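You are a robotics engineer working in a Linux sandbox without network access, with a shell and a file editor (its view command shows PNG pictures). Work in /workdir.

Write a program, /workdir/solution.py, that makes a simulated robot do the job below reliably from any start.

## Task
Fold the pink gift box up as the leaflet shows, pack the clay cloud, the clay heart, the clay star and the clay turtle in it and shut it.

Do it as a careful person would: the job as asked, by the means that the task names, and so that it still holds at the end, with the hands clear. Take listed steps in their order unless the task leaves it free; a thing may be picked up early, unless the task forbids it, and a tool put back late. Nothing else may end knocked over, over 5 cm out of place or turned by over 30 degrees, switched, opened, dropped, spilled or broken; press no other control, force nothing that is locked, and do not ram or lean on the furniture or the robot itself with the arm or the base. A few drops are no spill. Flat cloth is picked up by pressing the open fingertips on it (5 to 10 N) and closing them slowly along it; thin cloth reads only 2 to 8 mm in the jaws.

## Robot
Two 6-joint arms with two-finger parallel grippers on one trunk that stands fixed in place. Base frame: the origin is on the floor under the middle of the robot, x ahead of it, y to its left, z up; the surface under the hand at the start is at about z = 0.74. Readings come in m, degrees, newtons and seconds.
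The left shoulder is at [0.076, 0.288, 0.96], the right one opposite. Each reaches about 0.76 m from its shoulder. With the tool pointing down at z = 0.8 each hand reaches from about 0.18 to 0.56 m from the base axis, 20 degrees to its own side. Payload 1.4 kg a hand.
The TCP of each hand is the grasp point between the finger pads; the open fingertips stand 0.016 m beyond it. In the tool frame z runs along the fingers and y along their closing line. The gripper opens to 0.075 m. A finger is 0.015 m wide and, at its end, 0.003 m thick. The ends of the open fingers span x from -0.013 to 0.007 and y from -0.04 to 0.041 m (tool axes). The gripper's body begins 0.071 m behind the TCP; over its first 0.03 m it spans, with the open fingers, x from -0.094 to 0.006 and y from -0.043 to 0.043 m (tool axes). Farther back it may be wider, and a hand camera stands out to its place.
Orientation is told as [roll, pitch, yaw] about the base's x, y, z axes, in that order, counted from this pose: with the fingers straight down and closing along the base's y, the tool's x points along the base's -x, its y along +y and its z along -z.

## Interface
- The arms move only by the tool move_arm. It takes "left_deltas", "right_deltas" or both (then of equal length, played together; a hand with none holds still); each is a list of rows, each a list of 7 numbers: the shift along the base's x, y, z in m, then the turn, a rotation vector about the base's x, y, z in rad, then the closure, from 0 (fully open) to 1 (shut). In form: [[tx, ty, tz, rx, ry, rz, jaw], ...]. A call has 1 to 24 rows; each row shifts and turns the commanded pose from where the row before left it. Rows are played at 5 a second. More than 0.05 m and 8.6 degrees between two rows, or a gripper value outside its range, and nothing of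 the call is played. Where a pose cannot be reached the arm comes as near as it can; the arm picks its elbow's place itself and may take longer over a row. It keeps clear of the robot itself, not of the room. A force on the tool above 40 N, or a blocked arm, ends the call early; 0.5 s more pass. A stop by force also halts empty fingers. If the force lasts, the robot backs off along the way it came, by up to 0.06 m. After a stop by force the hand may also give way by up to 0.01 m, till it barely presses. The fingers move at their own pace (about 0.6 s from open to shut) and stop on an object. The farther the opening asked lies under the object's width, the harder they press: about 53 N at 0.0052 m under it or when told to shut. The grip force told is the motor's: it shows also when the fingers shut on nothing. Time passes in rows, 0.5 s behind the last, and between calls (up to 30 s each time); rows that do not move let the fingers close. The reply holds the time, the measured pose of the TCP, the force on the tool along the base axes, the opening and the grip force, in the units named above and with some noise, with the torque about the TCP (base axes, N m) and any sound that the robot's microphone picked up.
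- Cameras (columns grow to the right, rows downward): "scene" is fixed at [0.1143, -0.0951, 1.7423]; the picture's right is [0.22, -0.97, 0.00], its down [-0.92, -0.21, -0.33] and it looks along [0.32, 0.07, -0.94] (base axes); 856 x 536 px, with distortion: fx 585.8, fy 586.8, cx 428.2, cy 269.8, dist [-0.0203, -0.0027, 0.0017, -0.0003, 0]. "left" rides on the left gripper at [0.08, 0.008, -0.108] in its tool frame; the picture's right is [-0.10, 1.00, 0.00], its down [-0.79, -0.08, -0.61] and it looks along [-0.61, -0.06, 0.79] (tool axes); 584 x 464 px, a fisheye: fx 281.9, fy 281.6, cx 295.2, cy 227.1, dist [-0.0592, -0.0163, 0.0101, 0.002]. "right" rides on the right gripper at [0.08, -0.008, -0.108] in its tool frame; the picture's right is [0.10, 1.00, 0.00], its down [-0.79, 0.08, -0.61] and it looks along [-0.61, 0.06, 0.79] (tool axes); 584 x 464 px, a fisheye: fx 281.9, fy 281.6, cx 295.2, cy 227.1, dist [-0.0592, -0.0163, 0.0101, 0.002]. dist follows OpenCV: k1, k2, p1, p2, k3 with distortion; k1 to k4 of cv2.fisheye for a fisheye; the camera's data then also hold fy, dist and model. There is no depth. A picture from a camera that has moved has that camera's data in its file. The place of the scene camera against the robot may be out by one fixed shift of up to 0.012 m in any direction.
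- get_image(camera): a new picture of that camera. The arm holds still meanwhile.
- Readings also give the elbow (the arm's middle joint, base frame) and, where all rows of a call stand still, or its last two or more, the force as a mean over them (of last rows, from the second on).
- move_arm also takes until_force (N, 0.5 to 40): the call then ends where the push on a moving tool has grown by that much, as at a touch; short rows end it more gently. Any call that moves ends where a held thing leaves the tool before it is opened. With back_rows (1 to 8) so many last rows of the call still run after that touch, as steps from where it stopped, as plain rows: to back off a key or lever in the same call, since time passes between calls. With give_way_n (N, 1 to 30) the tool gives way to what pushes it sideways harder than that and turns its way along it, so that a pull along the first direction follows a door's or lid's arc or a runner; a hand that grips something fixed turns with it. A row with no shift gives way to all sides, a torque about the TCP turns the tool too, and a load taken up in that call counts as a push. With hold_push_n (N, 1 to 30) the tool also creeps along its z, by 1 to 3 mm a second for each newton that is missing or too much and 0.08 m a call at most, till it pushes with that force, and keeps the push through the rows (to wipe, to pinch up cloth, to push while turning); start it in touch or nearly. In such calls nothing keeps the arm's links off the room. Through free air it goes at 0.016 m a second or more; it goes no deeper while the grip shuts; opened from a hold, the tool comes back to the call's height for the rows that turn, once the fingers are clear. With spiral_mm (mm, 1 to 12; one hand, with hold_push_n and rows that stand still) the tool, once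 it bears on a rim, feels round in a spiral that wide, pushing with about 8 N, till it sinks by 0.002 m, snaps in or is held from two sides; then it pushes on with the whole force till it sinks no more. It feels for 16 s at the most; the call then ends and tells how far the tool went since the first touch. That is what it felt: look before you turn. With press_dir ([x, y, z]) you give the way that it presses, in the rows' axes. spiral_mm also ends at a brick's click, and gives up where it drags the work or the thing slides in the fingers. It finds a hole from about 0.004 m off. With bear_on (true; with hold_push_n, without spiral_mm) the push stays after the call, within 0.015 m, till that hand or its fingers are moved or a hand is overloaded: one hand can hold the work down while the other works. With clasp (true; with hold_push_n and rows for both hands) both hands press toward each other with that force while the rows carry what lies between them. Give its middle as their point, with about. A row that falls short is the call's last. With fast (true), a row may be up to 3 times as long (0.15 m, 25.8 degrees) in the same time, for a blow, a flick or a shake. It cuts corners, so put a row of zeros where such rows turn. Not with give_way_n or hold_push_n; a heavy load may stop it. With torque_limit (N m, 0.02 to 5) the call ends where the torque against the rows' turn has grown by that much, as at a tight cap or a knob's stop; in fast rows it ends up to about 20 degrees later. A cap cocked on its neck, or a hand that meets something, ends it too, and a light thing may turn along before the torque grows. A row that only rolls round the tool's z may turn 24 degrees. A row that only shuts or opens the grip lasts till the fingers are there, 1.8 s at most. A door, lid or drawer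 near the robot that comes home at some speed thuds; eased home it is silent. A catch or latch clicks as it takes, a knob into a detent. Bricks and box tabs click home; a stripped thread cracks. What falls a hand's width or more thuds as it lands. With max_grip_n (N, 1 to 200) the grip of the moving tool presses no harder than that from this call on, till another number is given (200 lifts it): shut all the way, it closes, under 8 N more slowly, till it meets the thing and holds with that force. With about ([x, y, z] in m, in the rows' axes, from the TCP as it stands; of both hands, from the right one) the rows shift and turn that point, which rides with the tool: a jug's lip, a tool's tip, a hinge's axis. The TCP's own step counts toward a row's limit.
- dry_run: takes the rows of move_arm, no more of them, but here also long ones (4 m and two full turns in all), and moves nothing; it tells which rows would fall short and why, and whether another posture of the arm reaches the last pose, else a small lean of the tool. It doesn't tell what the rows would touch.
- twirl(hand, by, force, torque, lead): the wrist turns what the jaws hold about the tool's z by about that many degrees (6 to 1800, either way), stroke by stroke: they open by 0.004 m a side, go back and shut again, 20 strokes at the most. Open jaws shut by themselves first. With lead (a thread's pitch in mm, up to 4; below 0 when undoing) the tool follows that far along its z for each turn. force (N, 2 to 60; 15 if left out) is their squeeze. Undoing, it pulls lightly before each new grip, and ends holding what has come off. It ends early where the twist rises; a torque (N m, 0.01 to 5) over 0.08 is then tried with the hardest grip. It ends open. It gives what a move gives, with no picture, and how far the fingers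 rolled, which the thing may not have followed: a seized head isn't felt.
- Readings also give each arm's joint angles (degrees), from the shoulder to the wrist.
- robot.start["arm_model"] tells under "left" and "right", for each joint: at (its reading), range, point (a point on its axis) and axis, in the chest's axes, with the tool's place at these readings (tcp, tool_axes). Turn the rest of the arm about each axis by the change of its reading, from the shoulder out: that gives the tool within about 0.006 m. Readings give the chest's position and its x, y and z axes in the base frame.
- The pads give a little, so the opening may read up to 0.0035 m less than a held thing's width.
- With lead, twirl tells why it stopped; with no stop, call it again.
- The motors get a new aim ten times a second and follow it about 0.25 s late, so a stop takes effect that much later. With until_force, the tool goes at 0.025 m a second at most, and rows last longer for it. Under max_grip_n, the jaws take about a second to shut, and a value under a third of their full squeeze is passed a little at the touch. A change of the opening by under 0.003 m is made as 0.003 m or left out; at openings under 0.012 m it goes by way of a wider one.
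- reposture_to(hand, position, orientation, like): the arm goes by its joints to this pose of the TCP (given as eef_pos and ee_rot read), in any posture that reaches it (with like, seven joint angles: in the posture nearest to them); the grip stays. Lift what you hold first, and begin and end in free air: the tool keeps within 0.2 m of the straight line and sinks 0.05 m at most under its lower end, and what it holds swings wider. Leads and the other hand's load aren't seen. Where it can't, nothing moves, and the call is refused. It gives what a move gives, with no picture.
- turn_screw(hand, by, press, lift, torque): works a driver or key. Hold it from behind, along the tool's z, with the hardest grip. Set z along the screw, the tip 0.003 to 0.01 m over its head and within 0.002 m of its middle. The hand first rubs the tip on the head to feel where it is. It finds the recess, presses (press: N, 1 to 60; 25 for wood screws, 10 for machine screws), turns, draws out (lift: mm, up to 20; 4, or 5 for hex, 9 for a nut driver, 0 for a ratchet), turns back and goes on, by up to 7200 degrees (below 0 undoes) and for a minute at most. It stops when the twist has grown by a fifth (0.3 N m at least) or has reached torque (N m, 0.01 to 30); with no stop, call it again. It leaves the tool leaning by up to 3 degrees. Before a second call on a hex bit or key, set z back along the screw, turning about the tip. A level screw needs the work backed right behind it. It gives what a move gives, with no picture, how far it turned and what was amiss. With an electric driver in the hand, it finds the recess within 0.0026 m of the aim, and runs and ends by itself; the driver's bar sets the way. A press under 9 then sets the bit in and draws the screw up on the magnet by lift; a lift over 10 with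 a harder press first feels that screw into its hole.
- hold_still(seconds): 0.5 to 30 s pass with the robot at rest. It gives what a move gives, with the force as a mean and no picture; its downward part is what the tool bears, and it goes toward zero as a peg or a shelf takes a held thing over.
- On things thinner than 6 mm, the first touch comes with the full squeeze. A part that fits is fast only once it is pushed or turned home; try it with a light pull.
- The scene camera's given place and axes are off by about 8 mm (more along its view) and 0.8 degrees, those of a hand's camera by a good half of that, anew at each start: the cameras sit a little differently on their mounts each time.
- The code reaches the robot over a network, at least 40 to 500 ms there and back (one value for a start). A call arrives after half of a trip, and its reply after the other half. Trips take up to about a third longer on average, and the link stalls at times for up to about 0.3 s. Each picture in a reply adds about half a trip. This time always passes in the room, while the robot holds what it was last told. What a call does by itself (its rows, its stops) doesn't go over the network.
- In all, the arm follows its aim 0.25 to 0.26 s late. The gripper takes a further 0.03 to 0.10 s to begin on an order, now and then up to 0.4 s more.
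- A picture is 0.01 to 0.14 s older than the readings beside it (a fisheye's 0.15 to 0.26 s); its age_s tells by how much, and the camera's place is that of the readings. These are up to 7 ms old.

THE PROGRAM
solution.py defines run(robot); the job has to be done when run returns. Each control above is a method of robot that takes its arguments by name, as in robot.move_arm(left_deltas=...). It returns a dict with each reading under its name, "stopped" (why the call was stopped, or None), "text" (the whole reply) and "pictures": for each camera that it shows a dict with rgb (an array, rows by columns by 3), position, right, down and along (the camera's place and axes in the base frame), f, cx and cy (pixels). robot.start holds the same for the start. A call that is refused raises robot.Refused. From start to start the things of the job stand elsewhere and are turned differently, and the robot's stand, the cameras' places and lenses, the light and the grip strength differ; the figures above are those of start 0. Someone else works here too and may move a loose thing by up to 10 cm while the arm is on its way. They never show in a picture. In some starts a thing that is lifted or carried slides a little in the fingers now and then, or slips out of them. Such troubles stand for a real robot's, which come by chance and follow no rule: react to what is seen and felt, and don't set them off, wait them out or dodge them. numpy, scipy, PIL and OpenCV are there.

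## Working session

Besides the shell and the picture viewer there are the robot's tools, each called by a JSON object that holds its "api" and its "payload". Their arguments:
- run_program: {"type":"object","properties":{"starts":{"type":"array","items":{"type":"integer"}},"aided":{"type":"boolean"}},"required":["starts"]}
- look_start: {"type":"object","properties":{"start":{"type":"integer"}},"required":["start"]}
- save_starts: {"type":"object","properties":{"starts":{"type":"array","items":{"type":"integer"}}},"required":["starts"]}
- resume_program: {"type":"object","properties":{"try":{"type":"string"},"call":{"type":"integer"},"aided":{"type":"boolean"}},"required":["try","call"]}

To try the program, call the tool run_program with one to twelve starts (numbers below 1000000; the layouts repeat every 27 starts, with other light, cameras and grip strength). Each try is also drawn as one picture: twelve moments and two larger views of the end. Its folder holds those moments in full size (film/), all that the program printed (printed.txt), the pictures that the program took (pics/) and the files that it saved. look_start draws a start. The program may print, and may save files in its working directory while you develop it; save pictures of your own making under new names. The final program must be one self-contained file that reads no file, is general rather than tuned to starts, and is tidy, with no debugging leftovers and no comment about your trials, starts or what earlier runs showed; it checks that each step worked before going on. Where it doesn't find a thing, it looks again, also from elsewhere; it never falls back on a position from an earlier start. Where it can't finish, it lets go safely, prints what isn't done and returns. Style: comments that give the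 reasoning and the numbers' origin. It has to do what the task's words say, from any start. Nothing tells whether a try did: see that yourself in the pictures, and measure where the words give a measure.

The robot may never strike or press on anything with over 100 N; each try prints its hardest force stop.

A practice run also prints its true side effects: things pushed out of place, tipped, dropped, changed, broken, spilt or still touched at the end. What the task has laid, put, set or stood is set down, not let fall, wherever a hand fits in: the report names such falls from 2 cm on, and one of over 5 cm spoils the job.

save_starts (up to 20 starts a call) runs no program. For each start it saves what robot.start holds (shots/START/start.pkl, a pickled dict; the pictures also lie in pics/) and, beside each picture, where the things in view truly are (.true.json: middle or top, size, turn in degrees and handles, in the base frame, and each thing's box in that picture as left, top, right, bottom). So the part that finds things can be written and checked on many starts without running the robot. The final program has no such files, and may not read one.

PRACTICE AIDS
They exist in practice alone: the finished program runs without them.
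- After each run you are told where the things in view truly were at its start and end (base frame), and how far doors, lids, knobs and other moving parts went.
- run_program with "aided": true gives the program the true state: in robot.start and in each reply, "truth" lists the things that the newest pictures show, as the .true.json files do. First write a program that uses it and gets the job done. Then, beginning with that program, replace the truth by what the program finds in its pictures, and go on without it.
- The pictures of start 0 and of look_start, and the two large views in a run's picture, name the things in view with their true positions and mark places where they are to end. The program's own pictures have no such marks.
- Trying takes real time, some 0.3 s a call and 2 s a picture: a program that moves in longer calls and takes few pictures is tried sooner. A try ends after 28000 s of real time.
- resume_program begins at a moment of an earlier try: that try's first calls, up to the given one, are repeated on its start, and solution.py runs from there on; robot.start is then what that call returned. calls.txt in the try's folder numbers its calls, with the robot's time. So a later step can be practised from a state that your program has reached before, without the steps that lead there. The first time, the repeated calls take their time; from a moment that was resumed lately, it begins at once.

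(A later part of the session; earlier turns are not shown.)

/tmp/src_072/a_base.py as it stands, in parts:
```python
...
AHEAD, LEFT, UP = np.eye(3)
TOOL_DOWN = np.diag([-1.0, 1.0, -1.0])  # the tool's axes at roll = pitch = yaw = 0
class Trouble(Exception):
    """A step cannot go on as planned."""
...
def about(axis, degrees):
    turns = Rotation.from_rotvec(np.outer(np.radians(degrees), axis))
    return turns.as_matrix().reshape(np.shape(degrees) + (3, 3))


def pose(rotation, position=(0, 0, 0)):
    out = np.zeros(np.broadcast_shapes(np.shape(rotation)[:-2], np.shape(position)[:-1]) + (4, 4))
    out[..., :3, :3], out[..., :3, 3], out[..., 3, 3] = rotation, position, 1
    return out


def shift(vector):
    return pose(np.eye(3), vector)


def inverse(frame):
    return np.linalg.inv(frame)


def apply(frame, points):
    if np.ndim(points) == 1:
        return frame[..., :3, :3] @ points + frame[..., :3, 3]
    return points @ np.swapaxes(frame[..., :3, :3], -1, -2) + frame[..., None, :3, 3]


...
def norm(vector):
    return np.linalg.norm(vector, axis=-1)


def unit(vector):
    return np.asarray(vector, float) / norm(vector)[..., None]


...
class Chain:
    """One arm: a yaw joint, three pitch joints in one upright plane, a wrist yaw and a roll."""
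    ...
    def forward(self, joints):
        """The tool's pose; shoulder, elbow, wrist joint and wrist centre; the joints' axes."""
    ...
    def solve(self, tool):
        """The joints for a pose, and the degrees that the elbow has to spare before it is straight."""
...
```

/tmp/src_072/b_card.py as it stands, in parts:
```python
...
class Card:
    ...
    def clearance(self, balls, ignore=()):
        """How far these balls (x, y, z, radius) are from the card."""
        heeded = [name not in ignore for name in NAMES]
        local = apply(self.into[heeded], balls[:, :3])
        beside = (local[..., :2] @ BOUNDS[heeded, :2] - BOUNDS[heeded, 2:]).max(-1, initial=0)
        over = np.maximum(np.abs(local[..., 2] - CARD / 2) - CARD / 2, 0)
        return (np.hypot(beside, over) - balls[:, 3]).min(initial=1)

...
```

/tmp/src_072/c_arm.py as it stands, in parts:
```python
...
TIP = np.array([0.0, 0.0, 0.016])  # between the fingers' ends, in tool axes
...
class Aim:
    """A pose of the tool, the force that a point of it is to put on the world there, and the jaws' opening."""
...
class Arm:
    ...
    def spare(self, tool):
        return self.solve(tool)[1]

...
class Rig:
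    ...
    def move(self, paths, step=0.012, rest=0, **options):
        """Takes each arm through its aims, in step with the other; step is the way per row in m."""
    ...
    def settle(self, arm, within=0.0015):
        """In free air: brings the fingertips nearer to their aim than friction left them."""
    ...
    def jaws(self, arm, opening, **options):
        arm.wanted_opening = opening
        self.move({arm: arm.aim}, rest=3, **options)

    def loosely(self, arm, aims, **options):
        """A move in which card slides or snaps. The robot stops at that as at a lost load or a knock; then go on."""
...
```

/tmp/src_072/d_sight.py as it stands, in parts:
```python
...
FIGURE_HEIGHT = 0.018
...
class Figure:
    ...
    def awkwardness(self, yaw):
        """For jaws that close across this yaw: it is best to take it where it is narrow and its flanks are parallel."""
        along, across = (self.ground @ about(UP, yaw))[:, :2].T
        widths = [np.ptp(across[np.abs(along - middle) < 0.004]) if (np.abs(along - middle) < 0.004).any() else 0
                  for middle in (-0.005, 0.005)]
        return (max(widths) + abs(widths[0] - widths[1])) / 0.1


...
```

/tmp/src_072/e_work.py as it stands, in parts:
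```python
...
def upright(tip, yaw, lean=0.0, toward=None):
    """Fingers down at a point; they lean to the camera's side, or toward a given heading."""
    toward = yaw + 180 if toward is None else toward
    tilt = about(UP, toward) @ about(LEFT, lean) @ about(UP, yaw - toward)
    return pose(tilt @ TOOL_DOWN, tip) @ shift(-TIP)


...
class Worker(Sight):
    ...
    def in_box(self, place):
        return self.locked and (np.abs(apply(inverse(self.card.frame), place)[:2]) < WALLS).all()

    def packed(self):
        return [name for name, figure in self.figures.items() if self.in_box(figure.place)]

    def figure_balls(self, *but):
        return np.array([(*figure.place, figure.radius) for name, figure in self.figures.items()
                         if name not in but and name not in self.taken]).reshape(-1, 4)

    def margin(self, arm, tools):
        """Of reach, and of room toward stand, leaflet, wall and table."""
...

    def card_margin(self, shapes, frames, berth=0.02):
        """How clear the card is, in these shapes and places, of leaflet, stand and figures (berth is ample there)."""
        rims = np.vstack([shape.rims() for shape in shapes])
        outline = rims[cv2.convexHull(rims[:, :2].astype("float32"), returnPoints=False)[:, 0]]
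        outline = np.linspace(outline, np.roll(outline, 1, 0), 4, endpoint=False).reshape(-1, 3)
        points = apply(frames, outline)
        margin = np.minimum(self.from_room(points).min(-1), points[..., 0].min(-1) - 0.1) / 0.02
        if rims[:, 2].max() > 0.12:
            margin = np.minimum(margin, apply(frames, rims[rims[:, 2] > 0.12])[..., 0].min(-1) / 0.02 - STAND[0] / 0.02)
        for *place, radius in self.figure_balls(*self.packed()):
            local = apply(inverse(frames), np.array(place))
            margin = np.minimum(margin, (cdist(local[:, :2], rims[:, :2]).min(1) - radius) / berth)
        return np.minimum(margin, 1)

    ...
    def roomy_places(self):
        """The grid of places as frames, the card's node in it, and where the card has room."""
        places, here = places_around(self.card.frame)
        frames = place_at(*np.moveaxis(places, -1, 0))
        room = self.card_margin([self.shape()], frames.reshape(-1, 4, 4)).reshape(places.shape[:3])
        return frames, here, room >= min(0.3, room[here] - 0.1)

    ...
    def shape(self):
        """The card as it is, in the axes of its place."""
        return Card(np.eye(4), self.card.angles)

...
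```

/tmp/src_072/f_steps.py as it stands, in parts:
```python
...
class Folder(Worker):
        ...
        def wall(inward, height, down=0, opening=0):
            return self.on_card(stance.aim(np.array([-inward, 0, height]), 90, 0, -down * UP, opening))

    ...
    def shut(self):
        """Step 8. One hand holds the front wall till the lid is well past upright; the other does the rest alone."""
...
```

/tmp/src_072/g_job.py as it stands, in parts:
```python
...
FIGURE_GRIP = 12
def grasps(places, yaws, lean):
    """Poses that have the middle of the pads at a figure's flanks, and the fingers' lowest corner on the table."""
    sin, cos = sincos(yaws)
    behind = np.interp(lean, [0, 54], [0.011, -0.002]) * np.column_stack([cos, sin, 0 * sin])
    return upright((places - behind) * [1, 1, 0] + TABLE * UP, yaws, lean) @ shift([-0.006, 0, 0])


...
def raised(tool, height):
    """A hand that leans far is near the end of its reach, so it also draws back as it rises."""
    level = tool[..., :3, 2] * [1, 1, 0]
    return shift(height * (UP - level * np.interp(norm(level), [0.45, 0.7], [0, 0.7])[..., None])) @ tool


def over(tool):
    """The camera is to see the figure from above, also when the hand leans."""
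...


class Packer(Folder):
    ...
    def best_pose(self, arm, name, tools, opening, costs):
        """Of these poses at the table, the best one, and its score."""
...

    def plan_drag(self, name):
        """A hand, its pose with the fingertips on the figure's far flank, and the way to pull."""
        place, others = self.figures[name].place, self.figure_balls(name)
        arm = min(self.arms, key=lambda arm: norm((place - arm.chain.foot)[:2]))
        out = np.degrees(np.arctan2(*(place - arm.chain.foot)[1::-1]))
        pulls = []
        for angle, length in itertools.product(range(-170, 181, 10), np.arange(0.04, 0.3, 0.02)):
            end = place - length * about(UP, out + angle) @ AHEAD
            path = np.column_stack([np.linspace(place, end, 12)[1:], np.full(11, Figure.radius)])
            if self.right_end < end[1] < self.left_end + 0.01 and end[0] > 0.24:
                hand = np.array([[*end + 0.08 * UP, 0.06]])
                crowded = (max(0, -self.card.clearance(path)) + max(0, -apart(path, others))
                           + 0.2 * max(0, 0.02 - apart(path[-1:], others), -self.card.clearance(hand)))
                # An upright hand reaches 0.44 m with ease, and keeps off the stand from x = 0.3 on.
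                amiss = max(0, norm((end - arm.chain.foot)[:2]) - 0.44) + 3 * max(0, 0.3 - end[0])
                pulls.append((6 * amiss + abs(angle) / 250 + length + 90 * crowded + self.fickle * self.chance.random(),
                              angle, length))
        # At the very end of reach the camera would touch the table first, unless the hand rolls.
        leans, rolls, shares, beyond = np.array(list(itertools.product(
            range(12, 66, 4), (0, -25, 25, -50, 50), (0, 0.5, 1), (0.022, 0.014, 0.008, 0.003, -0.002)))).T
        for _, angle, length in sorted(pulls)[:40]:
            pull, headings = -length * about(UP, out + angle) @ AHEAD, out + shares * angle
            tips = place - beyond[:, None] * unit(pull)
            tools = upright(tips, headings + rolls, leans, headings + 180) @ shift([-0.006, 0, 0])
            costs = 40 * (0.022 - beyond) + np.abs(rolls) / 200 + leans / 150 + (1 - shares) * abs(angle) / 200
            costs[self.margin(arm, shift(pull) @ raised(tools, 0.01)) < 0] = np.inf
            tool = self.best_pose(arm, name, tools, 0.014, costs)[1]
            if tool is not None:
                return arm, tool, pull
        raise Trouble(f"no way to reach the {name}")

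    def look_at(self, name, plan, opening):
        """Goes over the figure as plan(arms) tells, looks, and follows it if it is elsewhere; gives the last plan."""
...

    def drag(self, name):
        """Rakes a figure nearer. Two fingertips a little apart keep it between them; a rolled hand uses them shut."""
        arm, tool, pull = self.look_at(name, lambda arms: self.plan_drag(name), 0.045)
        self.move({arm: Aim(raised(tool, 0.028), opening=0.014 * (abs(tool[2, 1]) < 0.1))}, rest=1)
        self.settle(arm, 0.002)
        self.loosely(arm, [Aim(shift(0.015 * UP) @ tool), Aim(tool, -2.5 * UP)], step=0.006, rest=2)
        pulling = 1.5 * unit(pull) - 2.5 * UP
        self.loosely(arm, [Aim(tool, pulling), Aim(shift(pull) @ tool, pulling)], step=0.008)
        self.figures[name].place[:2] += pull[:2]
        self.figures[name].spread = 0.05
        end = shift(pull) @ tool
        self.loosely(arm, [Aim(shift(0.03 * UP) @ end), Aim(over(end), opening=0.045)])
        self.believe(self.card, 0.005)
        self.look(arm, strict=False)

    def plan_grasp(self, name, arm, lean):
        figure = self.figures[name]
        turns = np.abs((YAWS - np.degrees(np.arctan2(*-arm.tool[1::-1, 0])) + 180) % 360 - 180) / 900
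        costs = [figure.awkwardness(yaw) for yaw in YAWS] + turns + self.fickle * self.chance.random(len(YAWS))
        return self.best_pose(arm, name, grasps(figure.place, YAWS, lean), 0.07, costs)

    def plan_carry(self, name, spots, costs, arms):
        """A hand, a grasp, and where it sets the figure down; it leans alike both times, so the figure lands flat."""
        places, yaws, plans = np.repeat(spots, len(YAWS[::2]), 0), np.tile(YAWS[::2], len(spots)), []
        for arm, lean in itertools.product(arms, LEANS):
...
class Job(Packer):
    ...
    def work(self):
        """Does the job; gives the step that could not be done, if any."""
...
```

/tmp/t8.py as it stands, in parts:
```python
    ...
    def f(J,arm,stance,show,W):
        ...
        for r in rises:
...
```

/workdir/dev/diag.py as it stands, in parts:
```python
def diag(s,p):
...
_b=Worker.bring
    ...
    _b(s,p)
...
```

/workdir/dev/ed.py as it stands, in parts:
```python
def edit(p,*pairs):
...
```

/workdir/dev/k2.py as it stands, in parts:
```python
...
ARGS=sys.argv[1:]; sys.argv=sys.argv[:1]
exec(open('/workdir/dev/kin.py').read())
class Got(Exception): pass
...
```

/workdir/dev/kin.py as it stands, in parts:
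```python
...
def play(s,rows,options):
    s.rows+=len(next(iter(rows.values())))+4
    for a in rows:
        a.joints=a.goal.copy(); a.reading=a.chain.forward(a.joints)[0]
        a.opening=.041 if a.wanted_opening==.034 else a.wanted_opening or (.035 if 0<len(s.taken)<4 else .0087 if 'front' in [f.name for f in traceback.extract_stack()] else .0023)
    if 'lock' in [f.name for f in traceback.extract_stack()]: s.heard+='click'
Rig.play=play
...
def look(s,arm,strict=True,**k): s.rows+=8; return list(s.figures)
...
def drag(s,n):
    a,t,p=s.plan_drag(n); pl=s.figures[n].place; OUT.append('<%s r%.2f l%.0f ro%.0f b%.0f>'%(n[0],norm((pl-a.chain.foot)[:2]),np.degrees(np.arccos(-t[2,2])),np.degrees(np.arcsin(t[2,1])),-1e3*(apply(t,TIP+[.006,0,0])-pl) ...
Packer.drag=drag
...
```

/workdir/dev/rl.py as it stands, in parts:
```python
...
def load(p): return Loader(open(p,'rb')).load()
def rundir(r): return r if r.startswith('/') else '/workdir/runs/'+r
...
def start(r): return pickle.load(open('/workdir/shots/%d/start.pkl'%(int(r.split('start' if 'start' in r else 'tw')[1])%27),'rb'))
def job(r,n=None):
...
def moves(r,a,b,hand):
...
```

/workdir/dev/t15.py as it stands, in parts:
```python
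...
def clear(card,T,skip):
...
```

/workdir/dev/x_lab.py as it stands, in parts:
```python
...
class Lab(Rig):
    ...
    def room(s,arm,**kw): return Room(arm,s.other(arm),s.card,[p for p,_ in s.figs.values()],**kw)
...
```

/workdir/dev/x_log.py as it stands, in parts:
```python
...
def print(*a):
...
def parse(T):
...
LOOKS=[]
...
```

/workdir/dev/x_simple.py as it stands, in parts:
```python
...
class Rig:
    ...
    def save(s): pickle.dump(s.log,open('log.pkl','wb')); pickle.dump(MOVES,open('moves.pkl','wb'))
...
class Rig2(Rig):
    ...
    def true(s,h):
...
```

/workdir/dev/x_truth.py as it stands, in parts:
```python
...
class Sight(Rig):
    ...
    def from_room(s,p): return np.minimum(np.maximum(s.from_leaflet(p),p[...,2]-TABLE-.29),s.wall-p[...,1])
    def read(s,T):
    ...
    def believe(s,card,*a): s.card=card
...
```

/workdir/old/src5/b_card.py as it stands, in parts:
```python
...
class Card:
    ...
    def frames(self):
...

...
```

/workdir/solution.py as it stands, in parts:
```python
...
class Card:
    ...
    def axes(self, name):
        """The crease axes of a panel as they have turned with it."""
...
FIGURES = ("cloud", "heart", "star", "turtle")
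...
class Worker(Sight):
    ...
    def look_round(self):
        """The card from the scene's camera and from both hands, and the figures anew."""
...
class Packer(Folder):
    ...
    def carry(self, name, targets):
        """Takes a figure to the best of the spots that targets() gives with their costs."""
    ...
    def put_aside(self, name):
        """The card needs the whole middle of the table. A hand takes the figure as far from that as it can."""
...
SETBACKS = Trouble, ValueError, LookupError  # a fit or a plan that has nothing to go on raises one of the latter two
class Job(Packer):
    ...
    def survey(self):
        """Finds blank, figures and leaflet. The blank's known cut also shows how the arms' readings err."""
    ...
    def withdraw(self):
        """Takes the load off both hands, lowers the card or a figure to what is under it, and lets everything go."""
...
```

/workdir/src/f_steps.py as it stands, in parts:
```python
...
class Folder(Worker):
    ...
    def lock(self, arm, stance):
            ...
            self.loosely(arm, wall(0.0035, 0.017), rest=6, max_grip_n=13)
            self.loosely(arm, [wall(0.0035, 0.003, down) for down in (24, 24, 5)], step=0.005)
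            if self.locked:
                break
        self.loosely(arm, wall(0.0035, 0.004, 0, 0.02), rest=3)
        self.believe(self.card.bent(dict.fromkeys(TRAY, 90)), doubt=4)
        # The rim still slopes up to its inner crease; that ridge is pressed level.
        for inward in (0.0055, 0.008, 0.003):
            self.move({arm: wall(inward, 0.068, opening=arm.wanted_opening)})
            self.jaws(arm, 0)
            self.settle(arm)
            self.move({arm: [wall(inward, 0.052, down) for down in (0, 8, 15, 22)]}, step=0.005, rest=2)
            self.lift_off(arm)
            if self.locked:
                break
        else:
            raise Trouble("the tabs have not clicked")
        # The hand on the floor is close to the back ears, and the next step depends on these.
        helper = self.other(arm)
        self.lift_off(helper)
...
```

```bash
cd /workdir; cat > /tmp/q2.py <<'E'
exec(open('/workdir/dev/rl.py').read())
for d in sorted(glob.glob('/workdir/runs/069_start*')+glob.glob('/workdir/runs/070_start*')):
    r=d.split('/')[-1]
    try: L=load(d+'/log.pkl')
    except Exception: continue
    M=L['moves']; ks=[i for i,m in enumerate(M) if m['by'][-2:]==['lock','jaws']]
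    if not ks: continue
    i=ks[0]; hand=min(('left','right'),key=lambda h:norm(M[i]['aim'][h][1]))
    ch=Chain(start(r)['arm_model'][hand],np.array(start(r)['chest position'])); out=[]
    for m in M[i-3:i+1]:
        R=m['r']; T,F,pt,op,off=m['aim'][hand]; tool=pose(Rotation.from_euler('xyz',R[hand+'_ee_rot'],degrees=True).as_matrix()@TOOL_DOWN,R[hand+'_eef_pos']); tool=ch.forward(ch.solve(tool)[0]+off)[0]
        B=inverse(m['card'][0]); out.append('%s op%.0f'%((apply(B@tool,TIP)*1e3).round().astype(int)[[0,2]],R[hand+'_opening']*1e3))
    print(r,hand[0],*out,len(ks))
E
python3 /tmp/q2.py
```

```text
069_start105 l [-79   2] op9 [-80   4] op20 [-80  62] op20 [-78  68] op0 1
069_start106 l [-79   2] op9 [-79   6] op20 [-78  67] op20 [-76  70] op0 1
069_start123 r [-78   2] op9 [-79   4] op20 [-77  68] op20 [-76  69] op0 1
069_start85 l [-79   2] op9 [-73  11] op20 [-75  76] op20 [-75  76] op0 1
069_start86 l [-79   3] op9 [-80   7] op20 [-82  63] op20 [-80  69] op0 1
069_start90 r [-78   4] op9 [-82   7] op20 [-77  67] op20 [-77  67] op0 1
069_start96 l [-78   4] op9 [-78   5] op20 [-78  67] op20 [-77  70] op0 1
069_start98 l [-79   2] op9 [-80   4] op20 [-78  65] op20 [-77  68] op0 1
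069_start99 l [-80   2] op9 [-81   6] op20 [-80  69] op20 [-78  73] op0 1
070_start100 l [-79   2] op9 [-82   5] op20 [-79  67] op20 [-78  70] op0 1
070_start101 l [-80   2] op9 [-80   9] op20 [-80  62] op20 [-78  68] op0 1
070_start102 r [-78   3] op9 [-78   6] op20 [-77  66] op20 [-76  69] op0 1
070_start106 r [-78   5] op9 [-80  10] op20 [-77  72] op20 [-77  74] op0 1
070_start111 l [-79   3] op9 [-78   4] op20 [-78  64] op20 [-77  67] op0 1
070_start84 l [-79   3] op9 [-79   5] op20 [-78  66] op20 [-78  66] op0 1
070_start85 l [-79   4] op9 [-81   5] op20 [-77  71] op20 [-76  76] op0 1
070_start92 r [-78   5] op9 [-81   7] op20 [-77  70] op20 [-77  72] op0 1
070_start94 l [-78   3] op9 [-79   8] op20 [-80  62] op20 [-78  66] op0 1
070_start97 l [-79   3] op9 [-77   7] op20 [-80  63] op20 [-79  66] op0 1
070_start98 r [-79   5] op9 [-81   9] op20 [-79  70] op20 [-78  73] op0 1
```

```bash
cd /workdir; cat > /tmp/e1.py <<'E'
exec(open('/workdir/dev/ed.py').read())
edit(F,("""            self.move({arm: wall(inward, 0.068, opening=arm.wanted_opening)})
            self.jaws(arm, 0)
            self.settle(arm)
""","""            self.move({arm: wall(inward, 0.085, opening=arm.wanted_opening)})
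            self.jaws(arm, 0)
            if arm.opening > 0.003:
                raise Trouble("the wall has come up with the hand")
            self.move({arm: wall(inward, 0.07)})
            self.settle(arm)
"""))
edit(G,
("""    behind = np.interp(lean, [0, 54], [0.011, -0.002]) * np.column_stack([cos, sin, 0 * sin])
""","""    behind = (np.interp(lean, [0, 54], [0.011, -0.002]) * np.array([cos, sin, 0 * sin])).T
"""),
(("    def plan_drag(self, name):","        place, others ="),'''    def plan_rake(self, name, arm, out, angle, pull):
        """A pose with the fingertips on the figure's far flank; out is the heading from the arm's foot to it."""
        # At the very end of reach the camera would touch the table first, unless the hand rolls.
        leans, rolls, shares, beyond = np.array(list(itertools.product(
            range(12, 66, 4), (0, -25, 25, -50, 50), (0, 0.5, 1), (0.022, 0.014, 0.008, 0.003, -0.002)))).T
        tips, headings = self.figures[name].place - beyond[:, None] * unit(pull), out + shares * angle
        tools = upright(tips, headings + rolls, leans, headings + 180) @ shift([-0.006, 0, 0])
        costs = 40 * (0.022 - beyond) + np.abs(rolls) / 200 + leans / 150 + (1 - shares) * abs(angle) / 200
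        costs[self.margin(arm, shift(pull) @ raised(tools, 0.01)) < 0] = np.inf
        return self.best_pose(arm, name, tools, 0.014, costs)[1]

    def plan_haul(self, name, arm, out, angle, pull):
        """A pose whose jaws lean too far to lift the figure, but hold its flanks. The tips may graze what is beyond."""
        def onward(tools, distance):
            return shift(distance * unit(tools[..., :3, 2] * [1, 1, 0])) @ tools

        figure = self.figures[name]
        leans, yaws = np.array(list(itertools.product(range(20, 57, 6), out + np.arange(-75, 76, 15)))).T
        tools = onward(grasps(figure.place, yaws, leans), 0.003)
        costs = [figure.awkwardness(yaw) for yaw in yaws] + leans / 100 + np.abs(yaws - out - angle) / 400
        costs[np.minimum(arm.spare(tools), self.margin(arm, shift(pull) @ raised(tools, 0.01))) < 0] = np.inf
        tool = self.best_pose(arm, name, onward(tools, -0.018), 0.062, costs)[1]
        return None if tool is None else onward(tool, 0.018)

    def plan_drag(self, name):
        """A hand, its pose at the figure, the way to pull, and whether the jaws are to hold the figure for that."""
'''),
(("        # At the very end of reach the camera would touch the table first, unless the hand rolls.\n        leans, rolls, shares, beyond = np.array(list(itertools.product(\n            range(12, 66, 4), (0, -25, 25, -50, 50), (0, 0.5, 1), (0.022, 0.014, 0.008, 0.003, -0.002)))).T\n        for","        raise Trouble(f\"no way to reach the {name}\")"),
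'''        # At the foot of leaflet or wall no fingertip gets behind a figure.
        hemmed_in = (self.from_room(place) < 0.05) != (self.chance.random() < 0.7 * self.fickle)
        for held, (_, angle, length) in itertools.product((hemmed_in, not hemmed_in), sorted(pulls)[:40]):
            pull = -length * about(UP, out + angle) @ AHEAD
            tool = (self.plan_haul if held else self.plan_rake)(name, arm, out, angle, pull)
            if tool is not None:
                return arm, tool, (pull, held)
'''),
(("    def drag(self, name):","    def plan_grasp"),'''    def drag(self, name):
        """Draws a figure nearer. Fingertips a little apart keep it between them; a rolled hand rakes with them shut."""
        arm, tool, (pull, held) = self.look_at(name, lambda arms: self.plan_drag(name), 0.045)
        before = self.figures[name].place.copy()
        self.move({arm: Aim(raised(tool, 0.028), opening=0.062 if held else 0.014 * (abs(tool[2, 1]) < 0.1))}, rest=1)
        self.settle(arm, 0.002)
        self.loosely(arm, [Aim(shift(0.015 * UP) @ tool), Aim(tool, -2.5 * UP)], step=0.006, rest=2)
        if held:
            arm.wanted_opening = 0
            self.loosely(arm, arm.aim, rest=6, max_grip_n=FIGURE_GRIP)
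        pulling = 1.5 * unit(pull) - 2.5 * UP
        self.loosely(arm, [Aim(tool, pulling), Aim(shift(pull) @ tool, pulling)], step=0.008)
        if held:
            self.jaws(arm, 0.062)
        self.figures[name].place[:2] += pull[:2]
        self.figures[name].spread = 0.05
        end = shift(pull) @ tool
        self.loosely(arm, [Aim(shift(0.03 * UP) @ end), Aim(over(end), opening=0.045)])
        self.believe(self.card, 0.005)
        self.look(arm, strict=False)
        if (self.figures[name].place - before) @ unit(pull) < 0.2 * norm(pull):
            raise Trouble(f"the {name} has not come along")

'''))
E
python3 /tmp/e1.py; awk 'length>120{print FILENAME": "FNR}' src/*.py; sed -n '/def plan_drag/,/def look_at/p' src/g_job.py
python3 - <<'E'
s=open('/workdir/dev/kin.py').read()
s=s.replace("a,t,p=s.plan_drag(n); pl","a,t,(p,h)=s.plan_drag(n); n0=n; pl").replace("'<%s r%.2f l%.0f ro%.0f b%.0f>'%(n[0],","'<%s r%.2f l%.0f ro%.0f b%.0f>'%(n[0]+'H'*int(h),")
s=s.replace("    if 'lock' in [f.name","    if [f.name for f in traceback.extract_stack()][-4:-2]==['lock','jaws']:\n        for a in rows: a.opening=0\n    if 'lock' in [f.name")
open('/workdir/dev/kin.py','w').write(s)
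E
sed -n 6p dev/x_truth.py | cut -c1-1500; ls runs/070_start92/job*.pkl | tr '\n' ' '; grep -h "STEP.*pack" runs/070_start{92,94,97,98,100,101}/log.txt | tr '\n' ';'
```

```text
    def plan_drag(self, name):
        """A hand, its pose at the figure, the way to pull, and whether the jaws are to hold the figure for that."""
        place, others = self.figures[name].place, self.figure_balls(name)
        arm = min(self.arms, key=lambda arm: norm((place - arm.chain.foot)[:2]))
        out = np.degrees(np.arctan2(*(place - arm.chain.foot)[1::-1]))
        pulls = []
        for angle, length in itertools.product(range(-170, 181, 10), np.arange(0.04, 0.3, 0.02)):
            end = place - length * about(UP, out + angle) @ AHEAD
            path = np.column_stack([np.linspace(place, end, 12)[1:], np.full(11, Figure.radius)])
            if self.right_end < end[1] < self.left_end + 0.01 and end[0] > 0.24:
                hand = np.array([[*end + 0.08 * UP, 0.06]])
                crowded = (max(0, -self.card.clearance(path)) + max(0, -apart(path, others))
                           + 0.2 * max(0, 0.02 - apart(path[-1:], others), -self.card.clearance(hand)))
                # An upright hand reaches 0.44 m with ease, and keeps off the stand from x = 0.3 on.
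                amiss = max(0, norm((end - arm.chain.foot)[:2]) - 0.44) + 3 * max(0, 0.3 - end[0])
                pulls.append((6 * amiss + abs(angle) / 250 + length + 90 * crowded + self.fickle * self.chance.random(),
                              angle, length))
        # At the foot of leaflet or wall no fingertip gets behind a figure.
        hemmed_in = (self.from_room(place) < 0.05) != (self.chance.random() < 0.7 * self.fickle)
        for held, (_, angle, length) in itertools.product((hemmed_in, not hemmed_in), sorted(pulls)[:40]):
            pull = -length * about(UP, out + angle) @ AHEAD
            tool = (self.plan_haul if held else self.plan_rake)(name, arm, out, angle, pull)
            if tool is not None:
                return arm, tool, (pull, held)
        raise Trouble(f"no way to reach the {name}")

    def look_at(self, name, plan, opening):
LEAF={0:(.60,.06,.58,.5),1:(.54,.1,.65,.5),2:(.64,.16,.66,.56),3:(.65,-.21,1.05,-.21),4:(.45,.22,.53,.6),5:(.59,.22,.66,.6),6:(.61,-.01,.69,.42),7:(.65,.16,.66,.56),8:(.65,.14,.66,.54),9:(.59,.12,.6,.52),10:(.65,.14,.68,.54),11:(.55,.08,.58,.48),12:(.57,.09,.57,.49),13:(.53,.14,.6,.54),14:(.61,.04,.66,.44),15:(.65,.14,.65,.54),16:(.57,.16,.55,.56),17:(.59,.02,.58,.42),18:(.65,.08,.62,.48),19:(.57,.16,.54,.56),20:(.65,.14,.62,.54),21:(.55,.06,.58,.46),22:(.63,.02,.6,.42),23:(.59,.06,.56,.46),24:(.63,.06,.68,.46),25:(.61,.04,.58,.44),26:(.57,-.04,.52,.36)}
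runs/070_start92/job0.pkl runs/070_start92/job124.pkl runs/070_start92/job142.pkl runs/070_start92/job166.pkl runs/070_start92/job202.pkl runs/070_start92/job222.pkl runs/070_start92/job260.pkl runs/070_start92/job289.pkl runs/070_start92/job327.pkl runs/070_start92/job346.pkl runs/070_start92/job364.pkl runs/070_start92/job404.pkl runs/070_start92/job41.pkl runs/070_start92/job422.pkl runs/070_start92/job446.pkl runs/070_start92/job483.pkl runs/070_start92/job520.pkl runs/070_start92/job538.pkl runs/070_start92/job55.pkl runs/070_start92/job569.pkl runs/070_start92/job591.pkl runs/070_start92/job610.pkl runs/070_start92/job630.pkl runs/070_start92/job680.pkl runs/070_start92/job83.pkl runs/070_start92/job98.pkl STEP 538 t=1119 packing the heart;STEP 569 t=1178 packing the cloud;STEP 591 t=1222 packing the star;STEP 610 t=1259 packing the turtle;STEP 569 t=1370 packing the cloud;STEP 598 t=1439 packing the heart;STEP 618 t=1487 packing the turtle;STEP 637 t=1532 packing the star;STEP 601 t=1286 packing the heart;STEP 622 t=1331 packing the cloud;STEP 643 t=1375 packing the turtle;STEP 658 t=1410 packing the star;STEP 523 t=1143 packing the heart;STEP 553 t=1206 packing the turtle;STEP 571 t=1244 packing the star;STEP 587 t=1279 packing the cloud;STEP 620 t=1494 packing the heart;STEP 640 t=1544 packing the star;STEP 657 t=1586 packing the cloud;STEP 673 t=1627 packing the turtle;STEP 552 t=1177 packing the turtle;STEP 574 t=1226 packing the star;STEP 592 t=1264 packing the heart;STEP 609 t=1301 packing the cloud;
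```

```bash
cd /workdir; python3 - <<'E'
from PIL import Image
import json,glob
fs=['runs/072_start110/pics/000_scene.png','runs/072_start110/pics/822_scene.png',glob.glob('shots/2/pics/*scene.png')[0]]
W=Image.new('RGB',(642*3,402))
for i,f in enumerate(fs): W.paste(Image.open(f).convert('RGB').resize((642,402)),(642*i,0))
W.save('pics/a.jpg',quality=88)
print([ (t['name'],t.get('centre')) for t in json.load(open(glob.glob('shots/2/pics/*scene.true.json')[0]))['things'] if 'centre' in t][:8])
E
grep -h survey runs/068_start83/log.txt runs/066_start29/log.txt runs/063_start2/log.txt 2>/dev/null | cut -c1-120
```

```text
[('pink gift box', [0.339, -0.055, 0.741]), ('clay cloud', [0.514, 0.209, 0.749]), ('clay heart', [0.359, 0.214, 0.749]), ('clay star', [0.741, -0.218, 0.749]), ('clay turtle', [0.514, -0.263, 0.749]), ('pink gift box right side', [0.32, -0.155, 0.741]), ('pink gift box right back ear', [0.425, -0.175, 0.741]), ('pink gift box right front ear', [0.214, -0.134, 0.741])]
  survey [-2. -7. -2.] leaflet [0.57 0.04 0.58 0.49] left_end 0.41 [[-2.0, -0.9, 0.7, -3.5, -0.1, 0.2], [-3.1, 0.6, 0.2,
  survey [-1. -8. -2.] leaflet [0.57 0.03 0.58 0.49] left_end 0.41 [[-2.0, -0.7, 0.5, -3.4, -0.2, 0.1], [-3.4, 0.6, 0.2,
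```

View /workdir/pics/a.jpg

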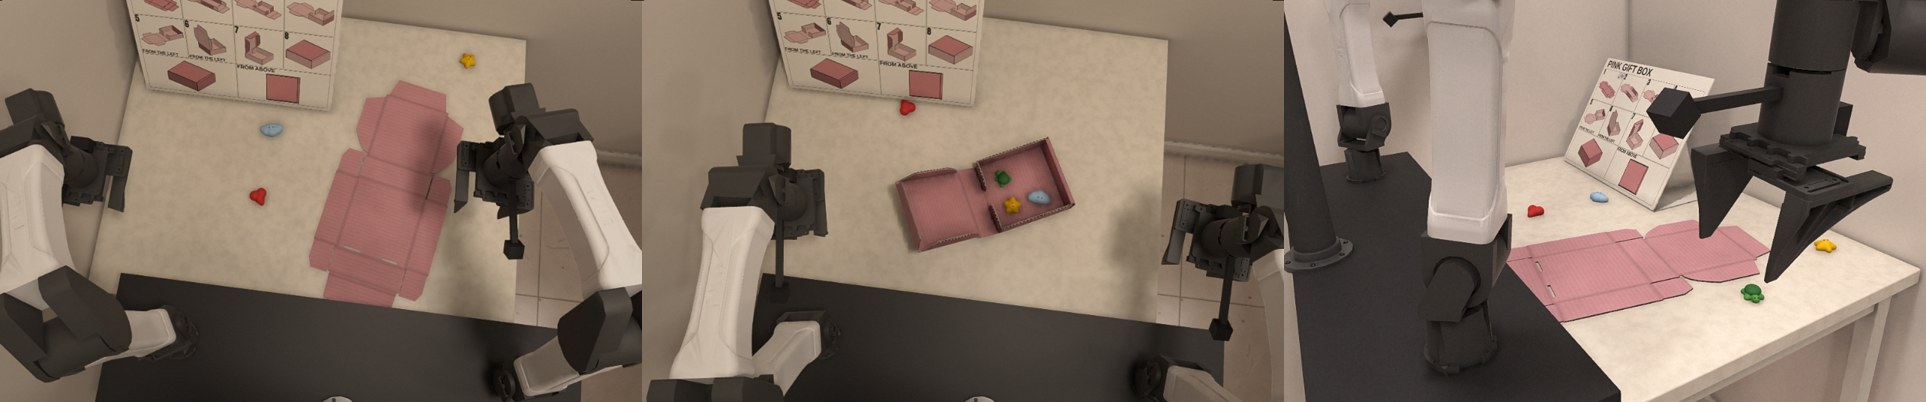

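```bash
cd /workdir; cat > dev/mc.py <<'E'
"""planner-only: the last figure lies at a random place. mc.py SEED COUNT RUN..."""
import sys; SEED,COUNT,*RUNS=sys.argv[1:]; sys.argv=['x','stop=shutting']
exec(open('/workdir/dev/kin.py').read()); import re
rng=np.random.default_rng(int(SEED))
for k in range(int(COUNT)):
    r=RUNS[k%len(RUNS)]; n,name=re.findall(r'STEP (\d+) t=\d+ packing the (\w+)',open(rundir(r)+'/log.txt').read())[-1]
    N=int(r.split('start')[1]); S=job(r,int(n)); S.robot=types.SimpleNamespace(start=start(r),Refused=KeyError); S.rows=0; S.name=None; S.fickle=0; OUT=['']; S.failures.clear(); S.tries.clear()
    while 1:
        p=np.array([rng.uniform(.2,.66),rng.uniform(max(S.right_end,-.25),S.room[1]),.75])
        c=S.card.clearance(np.array([[*p,.017]])); f=S.from_room(p)
        if c>0 and f>.012 and not S.in_box(p) and (rng.random()<.3 or c<.03 or f<.03): break
    S.figures[name].place=p; S.set_down.discard(name); S.failures['packing the '+name]=1; t=time.time(); print=print_
    try: left=S.work()
    except Exception: left=traceback.format_exc()[-600:]
    print=_p; print(r[4:],k,'LEFT' if left else 'ok',p[:2],'card %.2f room %.3f'%(c,f),'%.0fs'%(time.time()-t),' '.join(o for o in OUT[1:] if o[0] in '<[')[:200],left if left and len(left)>40 else '',flush=True)
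E
(timeout 500 python3 dev/mc.py 1 30 066_start29 070_start92 070_start94 070_start97 070_start98 > /tmp/mc1.txt 2>&1 &) ; timeout 500 python3 dev/mc.py 2 30 070_start100 070_start101 070_start102 070_start106 070_start111 070_start85 > /tmp/mc2.txt 2>&1; sleep 20; cat /tmp/mc1.txt /tmp/mc2.txt | cut -c1-220
```

```text
Traceback (most recent call last):
  File "/workdir/dev/mc.py", line 7, in <module>
    N=int(r.split('start')[1]); S=job(r,int(n)); S.robot=types.SimpleNamespace(start=start(r),Refused=KeyError); S.rows=0; S.name=None; S.fickle=0; OUT=['']; S.failures.clear(); S.tries.clear()
                                                                                                                                                              ^^^^^^^^^^
AttributeError: 'Job' object has no attribute 'failures'. Did you mean: 'figures'?
start100 0 ok [ 0.27 -0.15] card 0.02 room 0.272 2s  
start101 1 ok [ 0.47 -0.04] card 0.12 room 0.459 2s  
start102 2 ok [ 0.4  -0.05] card 0.07 room 0.038 3s <hH r0.47 l38 ro-0 b1> 
start106 3 ok [ 0.5 -0. ] card 0.22 room 0.026 2s <sH r0.48 l50 ro-0 b3> 
start111 4 ok [ 0.28 -0.1 ] card 0.13 room 0.214 2s  
start85 5 ok [ 0.44 -0.06] card 0.03 room 0.030 3s <hH r0.51 l44 ro-0 b1> <h r0.43 l16 ro12 b22> 
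start100 6 ok [ 0.5  -0.05] card 0.06 room 0.364 2s  
start101 7 ok [0.5  0.02] card 0.20 room 0.021 2s <cH r0.41 l44 ro-0 b3> 
start102 8 ok [ 0.42 -0.1 ] card 0.08 room 0.259 3s  
start106 9 ok [ 0.5 -0. ] card 0.18 room 0.132 2s <s r0.18 l44 ro32 b22> 
start111 10 ok [ 0.31 -0.04] card 0.07 room 0.189 2s  
start85 11 ok [ 0.41 -0.08] card 0.13 room 0.224 4s <h r0.29 l52 ro-19 b22> [the left hand cannot reach that far] 
start100 12 ok [ 0.37 -0.08] card 0.03 room 0.223 3s <t r0.56 l32 ro-0 b22> 
start101 13 ok [ 0.36 -0.07] card 0.02 room 0.244 2s  
start102 14 ok [ 0.32 -0.13] card 0.01 room 0.091 2s  
start106 15 ok [ 0.5  -0.01] card 0.15 room 0.300 2s <s r0.59 l36 ro-0 b22> 
start111 16 ok [ 0.28 -0.08] card 0.16 room 0.161 2s  
start85 17 ok [ 0.42 -0.07] card 0.30 room 0.021 3s <hH r0.40 l38 ro-0 b1> 
start100 18 ok [ 0.45 -0.01] card 0.14 room 0.088 2s  
start101 19 ok [0.38 0.01] card 0.01 room 0.222 2s  
start102 20 ok [ 0.4  -0.08] card 0.14 room 0.129 1s  
start106 21 ok [ 0.44 -0.04] card 0.04 room 0.157 2s <s r0.60 l36 ro-0 b22> 
start111 22 ok [ 0.28 -0.1 ] card 0.27 room 0.034 2s <hH r0.45 l50 ro-0 b4> 
start85 23 ok [ 0.42 -0.07] card 0.23 room 0.015 2s <hH r0.38 l38 ro-0 b1> 
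start100 24 ok [ 0.45 -0.04] card 0.06 room 0.224 2s <tH r0.59 l26 ro-0 b-2> 
start101 25 ok [0.5  0.02] card 0.12 room 0.243 2s <c r0.16 l36 ro27 b22> 
start102 26 ok [ 0.34 -0.08] card 0.17 room 0.077 1s  
start106 27 ok [0.5  0.02] card 0.04 room 0.265 1s  
start111 28 ok [ 0.28 -0.1 ] card 0.13 room 0.270 1s  
start85 29 ok [ 0.44 -0.06] card 0.02 room 0.069 3s <h r0.55 l56 ro-0 b8> <hH r0.41 l38 ro-0 b1> <hH r0.37 l38 ro-0 b1> 
```

```bash
cd /workdir; sed -i 's/S.figures\[name\].place=p;/S.figures[name].place=p.copy();/' dev/mc.py; (timeout 400 python3 dev/mc.py 1 120 070_start92 070_start94 070_start97 070_start98 069_start105 069_start123 069_start90 069_start99 069_start86 > /tmp/mc1.txt 2>&1 &) ; timeout 400 python3 dev/mc.py 3 120 070_start100 070_start101 070_start102 070_start106 070_start111 070_start85 069_start96 > /tmp/mc2.txt 2>&1; sleep 15; cat /tmp/mc1.txt /tmp/mc2.txt | wc -l;  cat /tmp/mc1.txt /tmp/mc2.txt | grep -E "LEFT|s .*\[|Error" | cut -c1-250
```

```text
20
    N=int(r.split('start')[1]); S=job(r,int(n)); S.robot=types.SimpleNamespace(start=start(r),Refused=KeyError); S.rows=0; S.name=None; S.fickle=0; OUT=['']; S.failures.clear(); S.tries.clear()
AttributeError: 'Job' object has no attribute 'tries'
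start100 0 LEFT [0.4  0.19] card 0.04 room 0.171 48s [no way to reach the turtle] [no way to reach the turtle] [no way to reach the turtle] [no way to reach the turtle] [no way to reach the turtle] [no way to reach the turtle] 
    N=int(r.split('start')[1]); S=job(r,int(n)); S.robot=types.SimpleNamespace(start=start(r),Refused=KeyError); S.rows=0; S.name=None; S.fickle=0; OUT=['']; S.failures.clear(); S.tries.clear()
AttributeError: 'Job' object has no attribute 'tries'
```

```bash
cd /workdir; sed -i 's/S.failures.clear(); S.tries.clear()/S.failures=collections.Counter(); S.tries=collections.Counter(); S.missing=set()/' dev/mc.py; (timeout 500 python3 dev/mc.py 1 120 070_start92 070_start94 070_start97 070_start98 069_start105 069_start123 069_start90 069_start99 069_start86 > /tmp/mc1.txt 2>&1 &) ; timeout 500 python3 dev/mc.py 3 120 070_start100 070_start101 070_start102 070_start106 070_start111 070_start85 069_start96 > /tmp/mc2.txt 2>&1; sleep 15; cat /tmp/mc1.txt /tmp/mc2.txt | wc -l;  cat /tmp/mc1.txt /tmp/mc2.txt | grep -E "LEFT|s .*\[|Error" | cut -c1-200
```

```text
235
start99 34 ok [0.23 0.43] card 0.22 room 0.025 4s <cH r0.21 l44 ro-0 b2> [the left hand cannot reach that far] 
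start97 38 ok [0.2  0.04] card 0.09 room 0.400 4s <s r0.30 l52 ro-19 b22> [the left hand cannot reach that far] 
start92 81 ok [0.64 0.02] card 0.16 room 0.043 14s <t r0.64 l52 ro37 b3> [no way to reach the turtle] 
start94 91 ok [0.41 0.48] card 0.21 room 0.060 7s [no way to carry the star] [no way to carry the star] <s r0.39 l44 ro17 b22> 
start98 93 ok [0.27 0.43] card 0.20 room 0.019 6s <cH r0.25 l44 ro0 b2> [the left hand cannot reach that far] 
start99 97 ok [ 0.22 -0.12] card 0.10 room 0.390 5s <c r0.24 l48 ro18 b22> [the right hand cannot reach that far] 
start105 103 LEFT [0.47 0.16] card 0.02 room 0.137 57s [no way to reach the star] [no way to reach the star] [no way to reach the star] [no way to reach the star] [no way to reach the star] [no way to
start100 0 LEFT [0.4  0.19] card 0.04 room 0.171 43s [no way to reach the turtle] [no way to reach the turtle] [no way to reach the turtle] [no way to reach the turtle] [no way to reach the turtle] [n
start85 33 ok [0.23 0.47] card 0.40 room 0.024 4s <hH r0.24 l38 ro0 b1> [the left hand cannot reach that far] 
start101 57 ok [0.2  0.41] card 0.16 room 0.171 5s <c r0.18 l56 ro39 b22> [the left hand cannot reach that far] 
start102 58 ok [0.22 0.44] card 0.23 room 0.024 5s <hH r0.21 l44 ro0 b2> [the left hand cannot reach that far] 
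start85 61 ok [0.5  0.06] card 0.00 room 0.055 6s <h r0.50 l24 ro-0 b22> <hH r0.44 l50 ro-0 b2> [no way to carry the heart] [no way to carry the heart] 
start111 74 ok [0.39 0.44] card 0.31 room 0.014 4s <hH r0.36 l50 ro-0 b4> [the left hand cannot reach that far] 
start85 82 LEFT [0.21 0.42] card 0.35 room 0.073 37s <h r0.19 l52 ro37 b22> [the left hand cannot reach that far] [no free way for the left arm] [no free way for the left arm] [no free way for the lef
```

```bash
cd /workdir; cat > /tmp/e1.py <<'E'
exec(open('/workdir/dev/ed.py').read())
edit('/workdir/src/e_work.py',
("    def card_margin(self, shapes, frames, berth=0.02):\n","    def card_margin(self, shapes, frames, berth=0.02, passing=False):\n"),
("""        for *place, radius in self.figure_balls(*self.packed()):
            local""","""        if passing:
            rims = rims[rims[:, 2] < 2 * FIGURE_HEIGHT]  # the open lid may pass over a figure
        for *place, radius in self.figure_balls(*self.packed()):
            local"""),
("""        room = self.card_margin([self.shape()], frames.reshape(-1, 4, 4)).reshape(places.shape[:3])
""","""        room = self.card_margin([self.shape()], frames.reshape(-1, 4, 4), passing=True).reshape(places.shape[:3])
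"""))
edit(G,("""        self.loosely(arm, [Aim(shift(0.03 * UP) @ end), Aim(over(end), opening=0.045)])
""","""        self.loosely(arm, [Aim(shift(0.03 * UP) @ end)] + [Aim(over(end), opening=0.045)] * int(arm.spare(over(end)) > 0))
"""))
E
python3 /tmp/e1.py;  awk 'length>120{print FILENAME": "FNR}' src/*.py; grep -n "FIGURE_HEIGHT =" src/*.py; sed -i 's/(rng.random()<.3 or c<.03 or f<.03)/(rng.random()<.05 or c<.045 or f<.02)/' dev/mc.py
(timeout 400 python3 dev/mc.py 1 80 070_start92 070_start94 070_start97 070_start98 069_start105 069_start123 069_start90 069_start99 069_start86 > /tmp/mc1.txt 2>&1 &) ; timeout 400 python3 dev/mc.py 3 80 070_start100 070_start101 070_start102 070_start106 070_start111 070_start85 069_start96 > /tmp/mc2.txt 2>&1; sleep 25; cat /tmp/mc1.txt /tmp/mc2.txt | wc -l;  cat /tmp/mc1.txt /tmp/mc2.txt | grep -E "LEFT|s .*\[|Error" | cut -c1-200
```

```text
src/d_sight.py:17:FIGURE_HEIGHT = 0.018
160
start100 0 LEFT [0.4  0.19] card 0.04 room 0.171 45s [no way to reach the turtle] [no way to reach the turtle] [no way to reach the turtle] [no way to reach the turtle] [no way to reach the turtle] [n
start111 46 ok [0.39 0.44] card 0.31 room 0.014 4s <hH r0.36 l50 ro-0 b4> [the left hand cannot reach that far] 
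start100 56 LEFT [0.42 0.14] card 0.02 room 0.161 42s [no way to reach the turtle] [no way to reach the turtle] [no way to reach the turtle] [no way to reach the turtle] [no way to reach the turtle] [Traceback (most recent call last):
  File "/tmp/e1.py", line 2, in <module>
    edit('/workdir/src/e_work.py',
    ~~~~^^^^^^^^^^^^^^^^^^^^^^^^^^
    ("    def card_margin(self, shapes, frames, berth=0.02):\n","    def card_margin(self, shapes, frames, berth=0.02, passing=False):\n"),
    ^^^^^^^^^^^^^^^^^^^^^^^^^^^^^^^^^^^^^^^^^^^^^^^^^^^^^^^^^^^^^^^^^^^^^^^^^^^^^^^^^^^^^^^^^^^^^^^^^^^^^^^^^^^^^^^^^^^^^^^^^^^^^^^^^^^^^^^
    ...<6 lines>...
    ""","""        room = self.card_margin([self.shape()], frames.reshape(-1, 4, 4), passing=True).reshape(places.shape[:3])
    ^^^^^^^^^^^^^^^^^^^^^^^^^^^^^^^^^^^^^^^^^^^^^^^^^^^^^^^^^^^^^^^^^^^^^^^^^^^^^^^^^^^^^^^^^^^^^^^^^^^^^^^^^^^^^^^^^^^^^^^^
    """))
    ^^^^^
  File "<string>", line 2, in edit
FileNotFoundError: [Errno 2] No such file or directory: '/workdir//workdir/src/e_work.py'
```

```bash
cd /workdir; sed -i "s#'/workdir/src/e_work.py'#E#" /tmp/e1.py; python3 - <<'X'
s=open('/tmp/e1.py').read()
s=s.replace('''"""        self.loosely(arm, [Aim(shift(0.03 * UP) @ end)] + [Aim(over(end), opening=0.045)] * int(arm.spare(over(end)) > 0))
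"""''','''"""        self.loosely(arm, Aim(shift(0.03 * UP) @ end))
        if arm.spare(over(end)) > 0:
            self.loosely(arm, Aim(over(end), opening=0.045))
"""''')
open('/tmp/e1.py','w').write(s)
X
python3 /tmp/e1.py;  awk 'length>120{print FILENAME": "FNR}' src/*.py
(timeout 400 python3 dev/mc.py 1 80 070_start92 070_start94 070_start97 070_start98 069_start105 069_start123 069_start90 069_start99 069_start86 > /tmp/mc1.txt 2>&1 &) ; timeout 400 python3 dev/mc.py 3 80 070_start100 070_start101 070_start102 070_start106 070_start111 070_start85 069_start96 > /tmp/mc2.txt 2>&1; sleep 25; cat /tmp/mc1.txt /tmp/mc2.txt | wc -l;  cat /tmp/mc1.txt /tmp/mc2.txt | grep -E "LEFT|s .*\[|Error" | cut -c1-200
```

```text
160
start106 73 ok [0.56 0.04] card 0.02 room 0.053 6s <s r0.56 l28 ro21 b22> [no way to carry the star] [no way to carry the star] 
```

```bash
cd /workdir; cat dev/build.sh; cat > dev/x_haul.py <<'E'

def truth_of(s,name):
    for e in LOOKS[::-1]:
        if name in e['truth']['figs']: return e['truth']['figs'][name][:2]
_drag=Packer.drag; _plan=Packer.plan_drag
def drag(s,name):
    a=truth_of(s,name)
    try: _drag(s,name)
    finally:
        arm,tool,(pull,held)=s.lastplan; b=truth_of(s,name); mv=[m for m in s.robot.moves if m['by'][-2:]==['drag','jaws']]
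        ops=[m['r'][arm.name+'_opening']*1e3 for m in s.robot.moves[-7:]]
        print(name,'held' if held else 'rake','room %.0f lean %.0f beyond %.0f pull %.0f moved %.0f'%(1e3*s.from_room(np.array([*a,.75])),np.degrees(np.arccos(-tool[2,2])),1e3*(apply(tool,TIP+[.006,0,0])[:2]-a)@unit(tool[:2,2]),1e3*norm(pull),1e3*(b-a)@unit(pull[:2])),np.round(ops).astype(int))
def plan(s,name):
    if getattr(s,'outward',0):
        axes,(low,high)=s.leaflet; p=s.figures[name].place; d=np.array([*axes[0],0]); yaw=np.degrees(np.arctan2(d[1],d[0]))
        s.lastplan=s.left,grasps(p,np.array([yaw]),38)[0],((low[0]+.005-.016-p@d)*d,True)
    else: s.lastplan=_plan(s,name)
    return s.lastplan
Packer.drag=drag; Packer.plan_drag=plan
def work(s):
    s.survey(); axes,(low,high)=s.leaflet
    for name in sorted(FIGURES,key=lambda n:-s.figures[n].place[1]):
      try:
        def targets():
            sp=np.array([[*np.array([low[0]-k,a])@axes,.749] for a in np.linspace(low[1],high[1],30) for k in(.09,.11)]); sp=sp[(sp[:,1]<s.left_end-.03)&(sp[:,1]>.15)]
            sp=sp[(cdist(sp,s.figure_balls(name)[:,:3]).min(1)>.08)&np.array([s.card.clearance(np.array([[*q,0]]))>.04 for q in sp])]
            return sp,s.chance.random(len(sp))*.3
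        if s.figures[name].place[1]<-.02: s.put_aside(name)
        s.carry(name,targets); s.outward=1; s.drag(name); s.outward=0
        for k in range(3):
            try: s.put_aside(name); break
            except Trouble as t: print('T',t); s.fickle+=.12; s.withdraw(); s.look_round()
        s.fickle=0
      except SETBACKS as t: print('X',name,t); s.outward=0; s.withdraw(); s.look_round()
Job.work=work
E
dev/build.sh "PEEK=False"; cat dev/x_haul.py >> solution.py; python3 -c "import ast;ast.parse(open('/workdir/solution.py').read())"
```

```text
#!/bin/sh
# build.sh [python line with dev settings]   |   build.sh final
cd /workdir; cat src/[a-g]_*.py > solution.py
[ "$1" = final ] || { echo "$1" >> solution.py; cat dev/x_log.py >> solution.py; }
python3 -m py_compile solution.py
```

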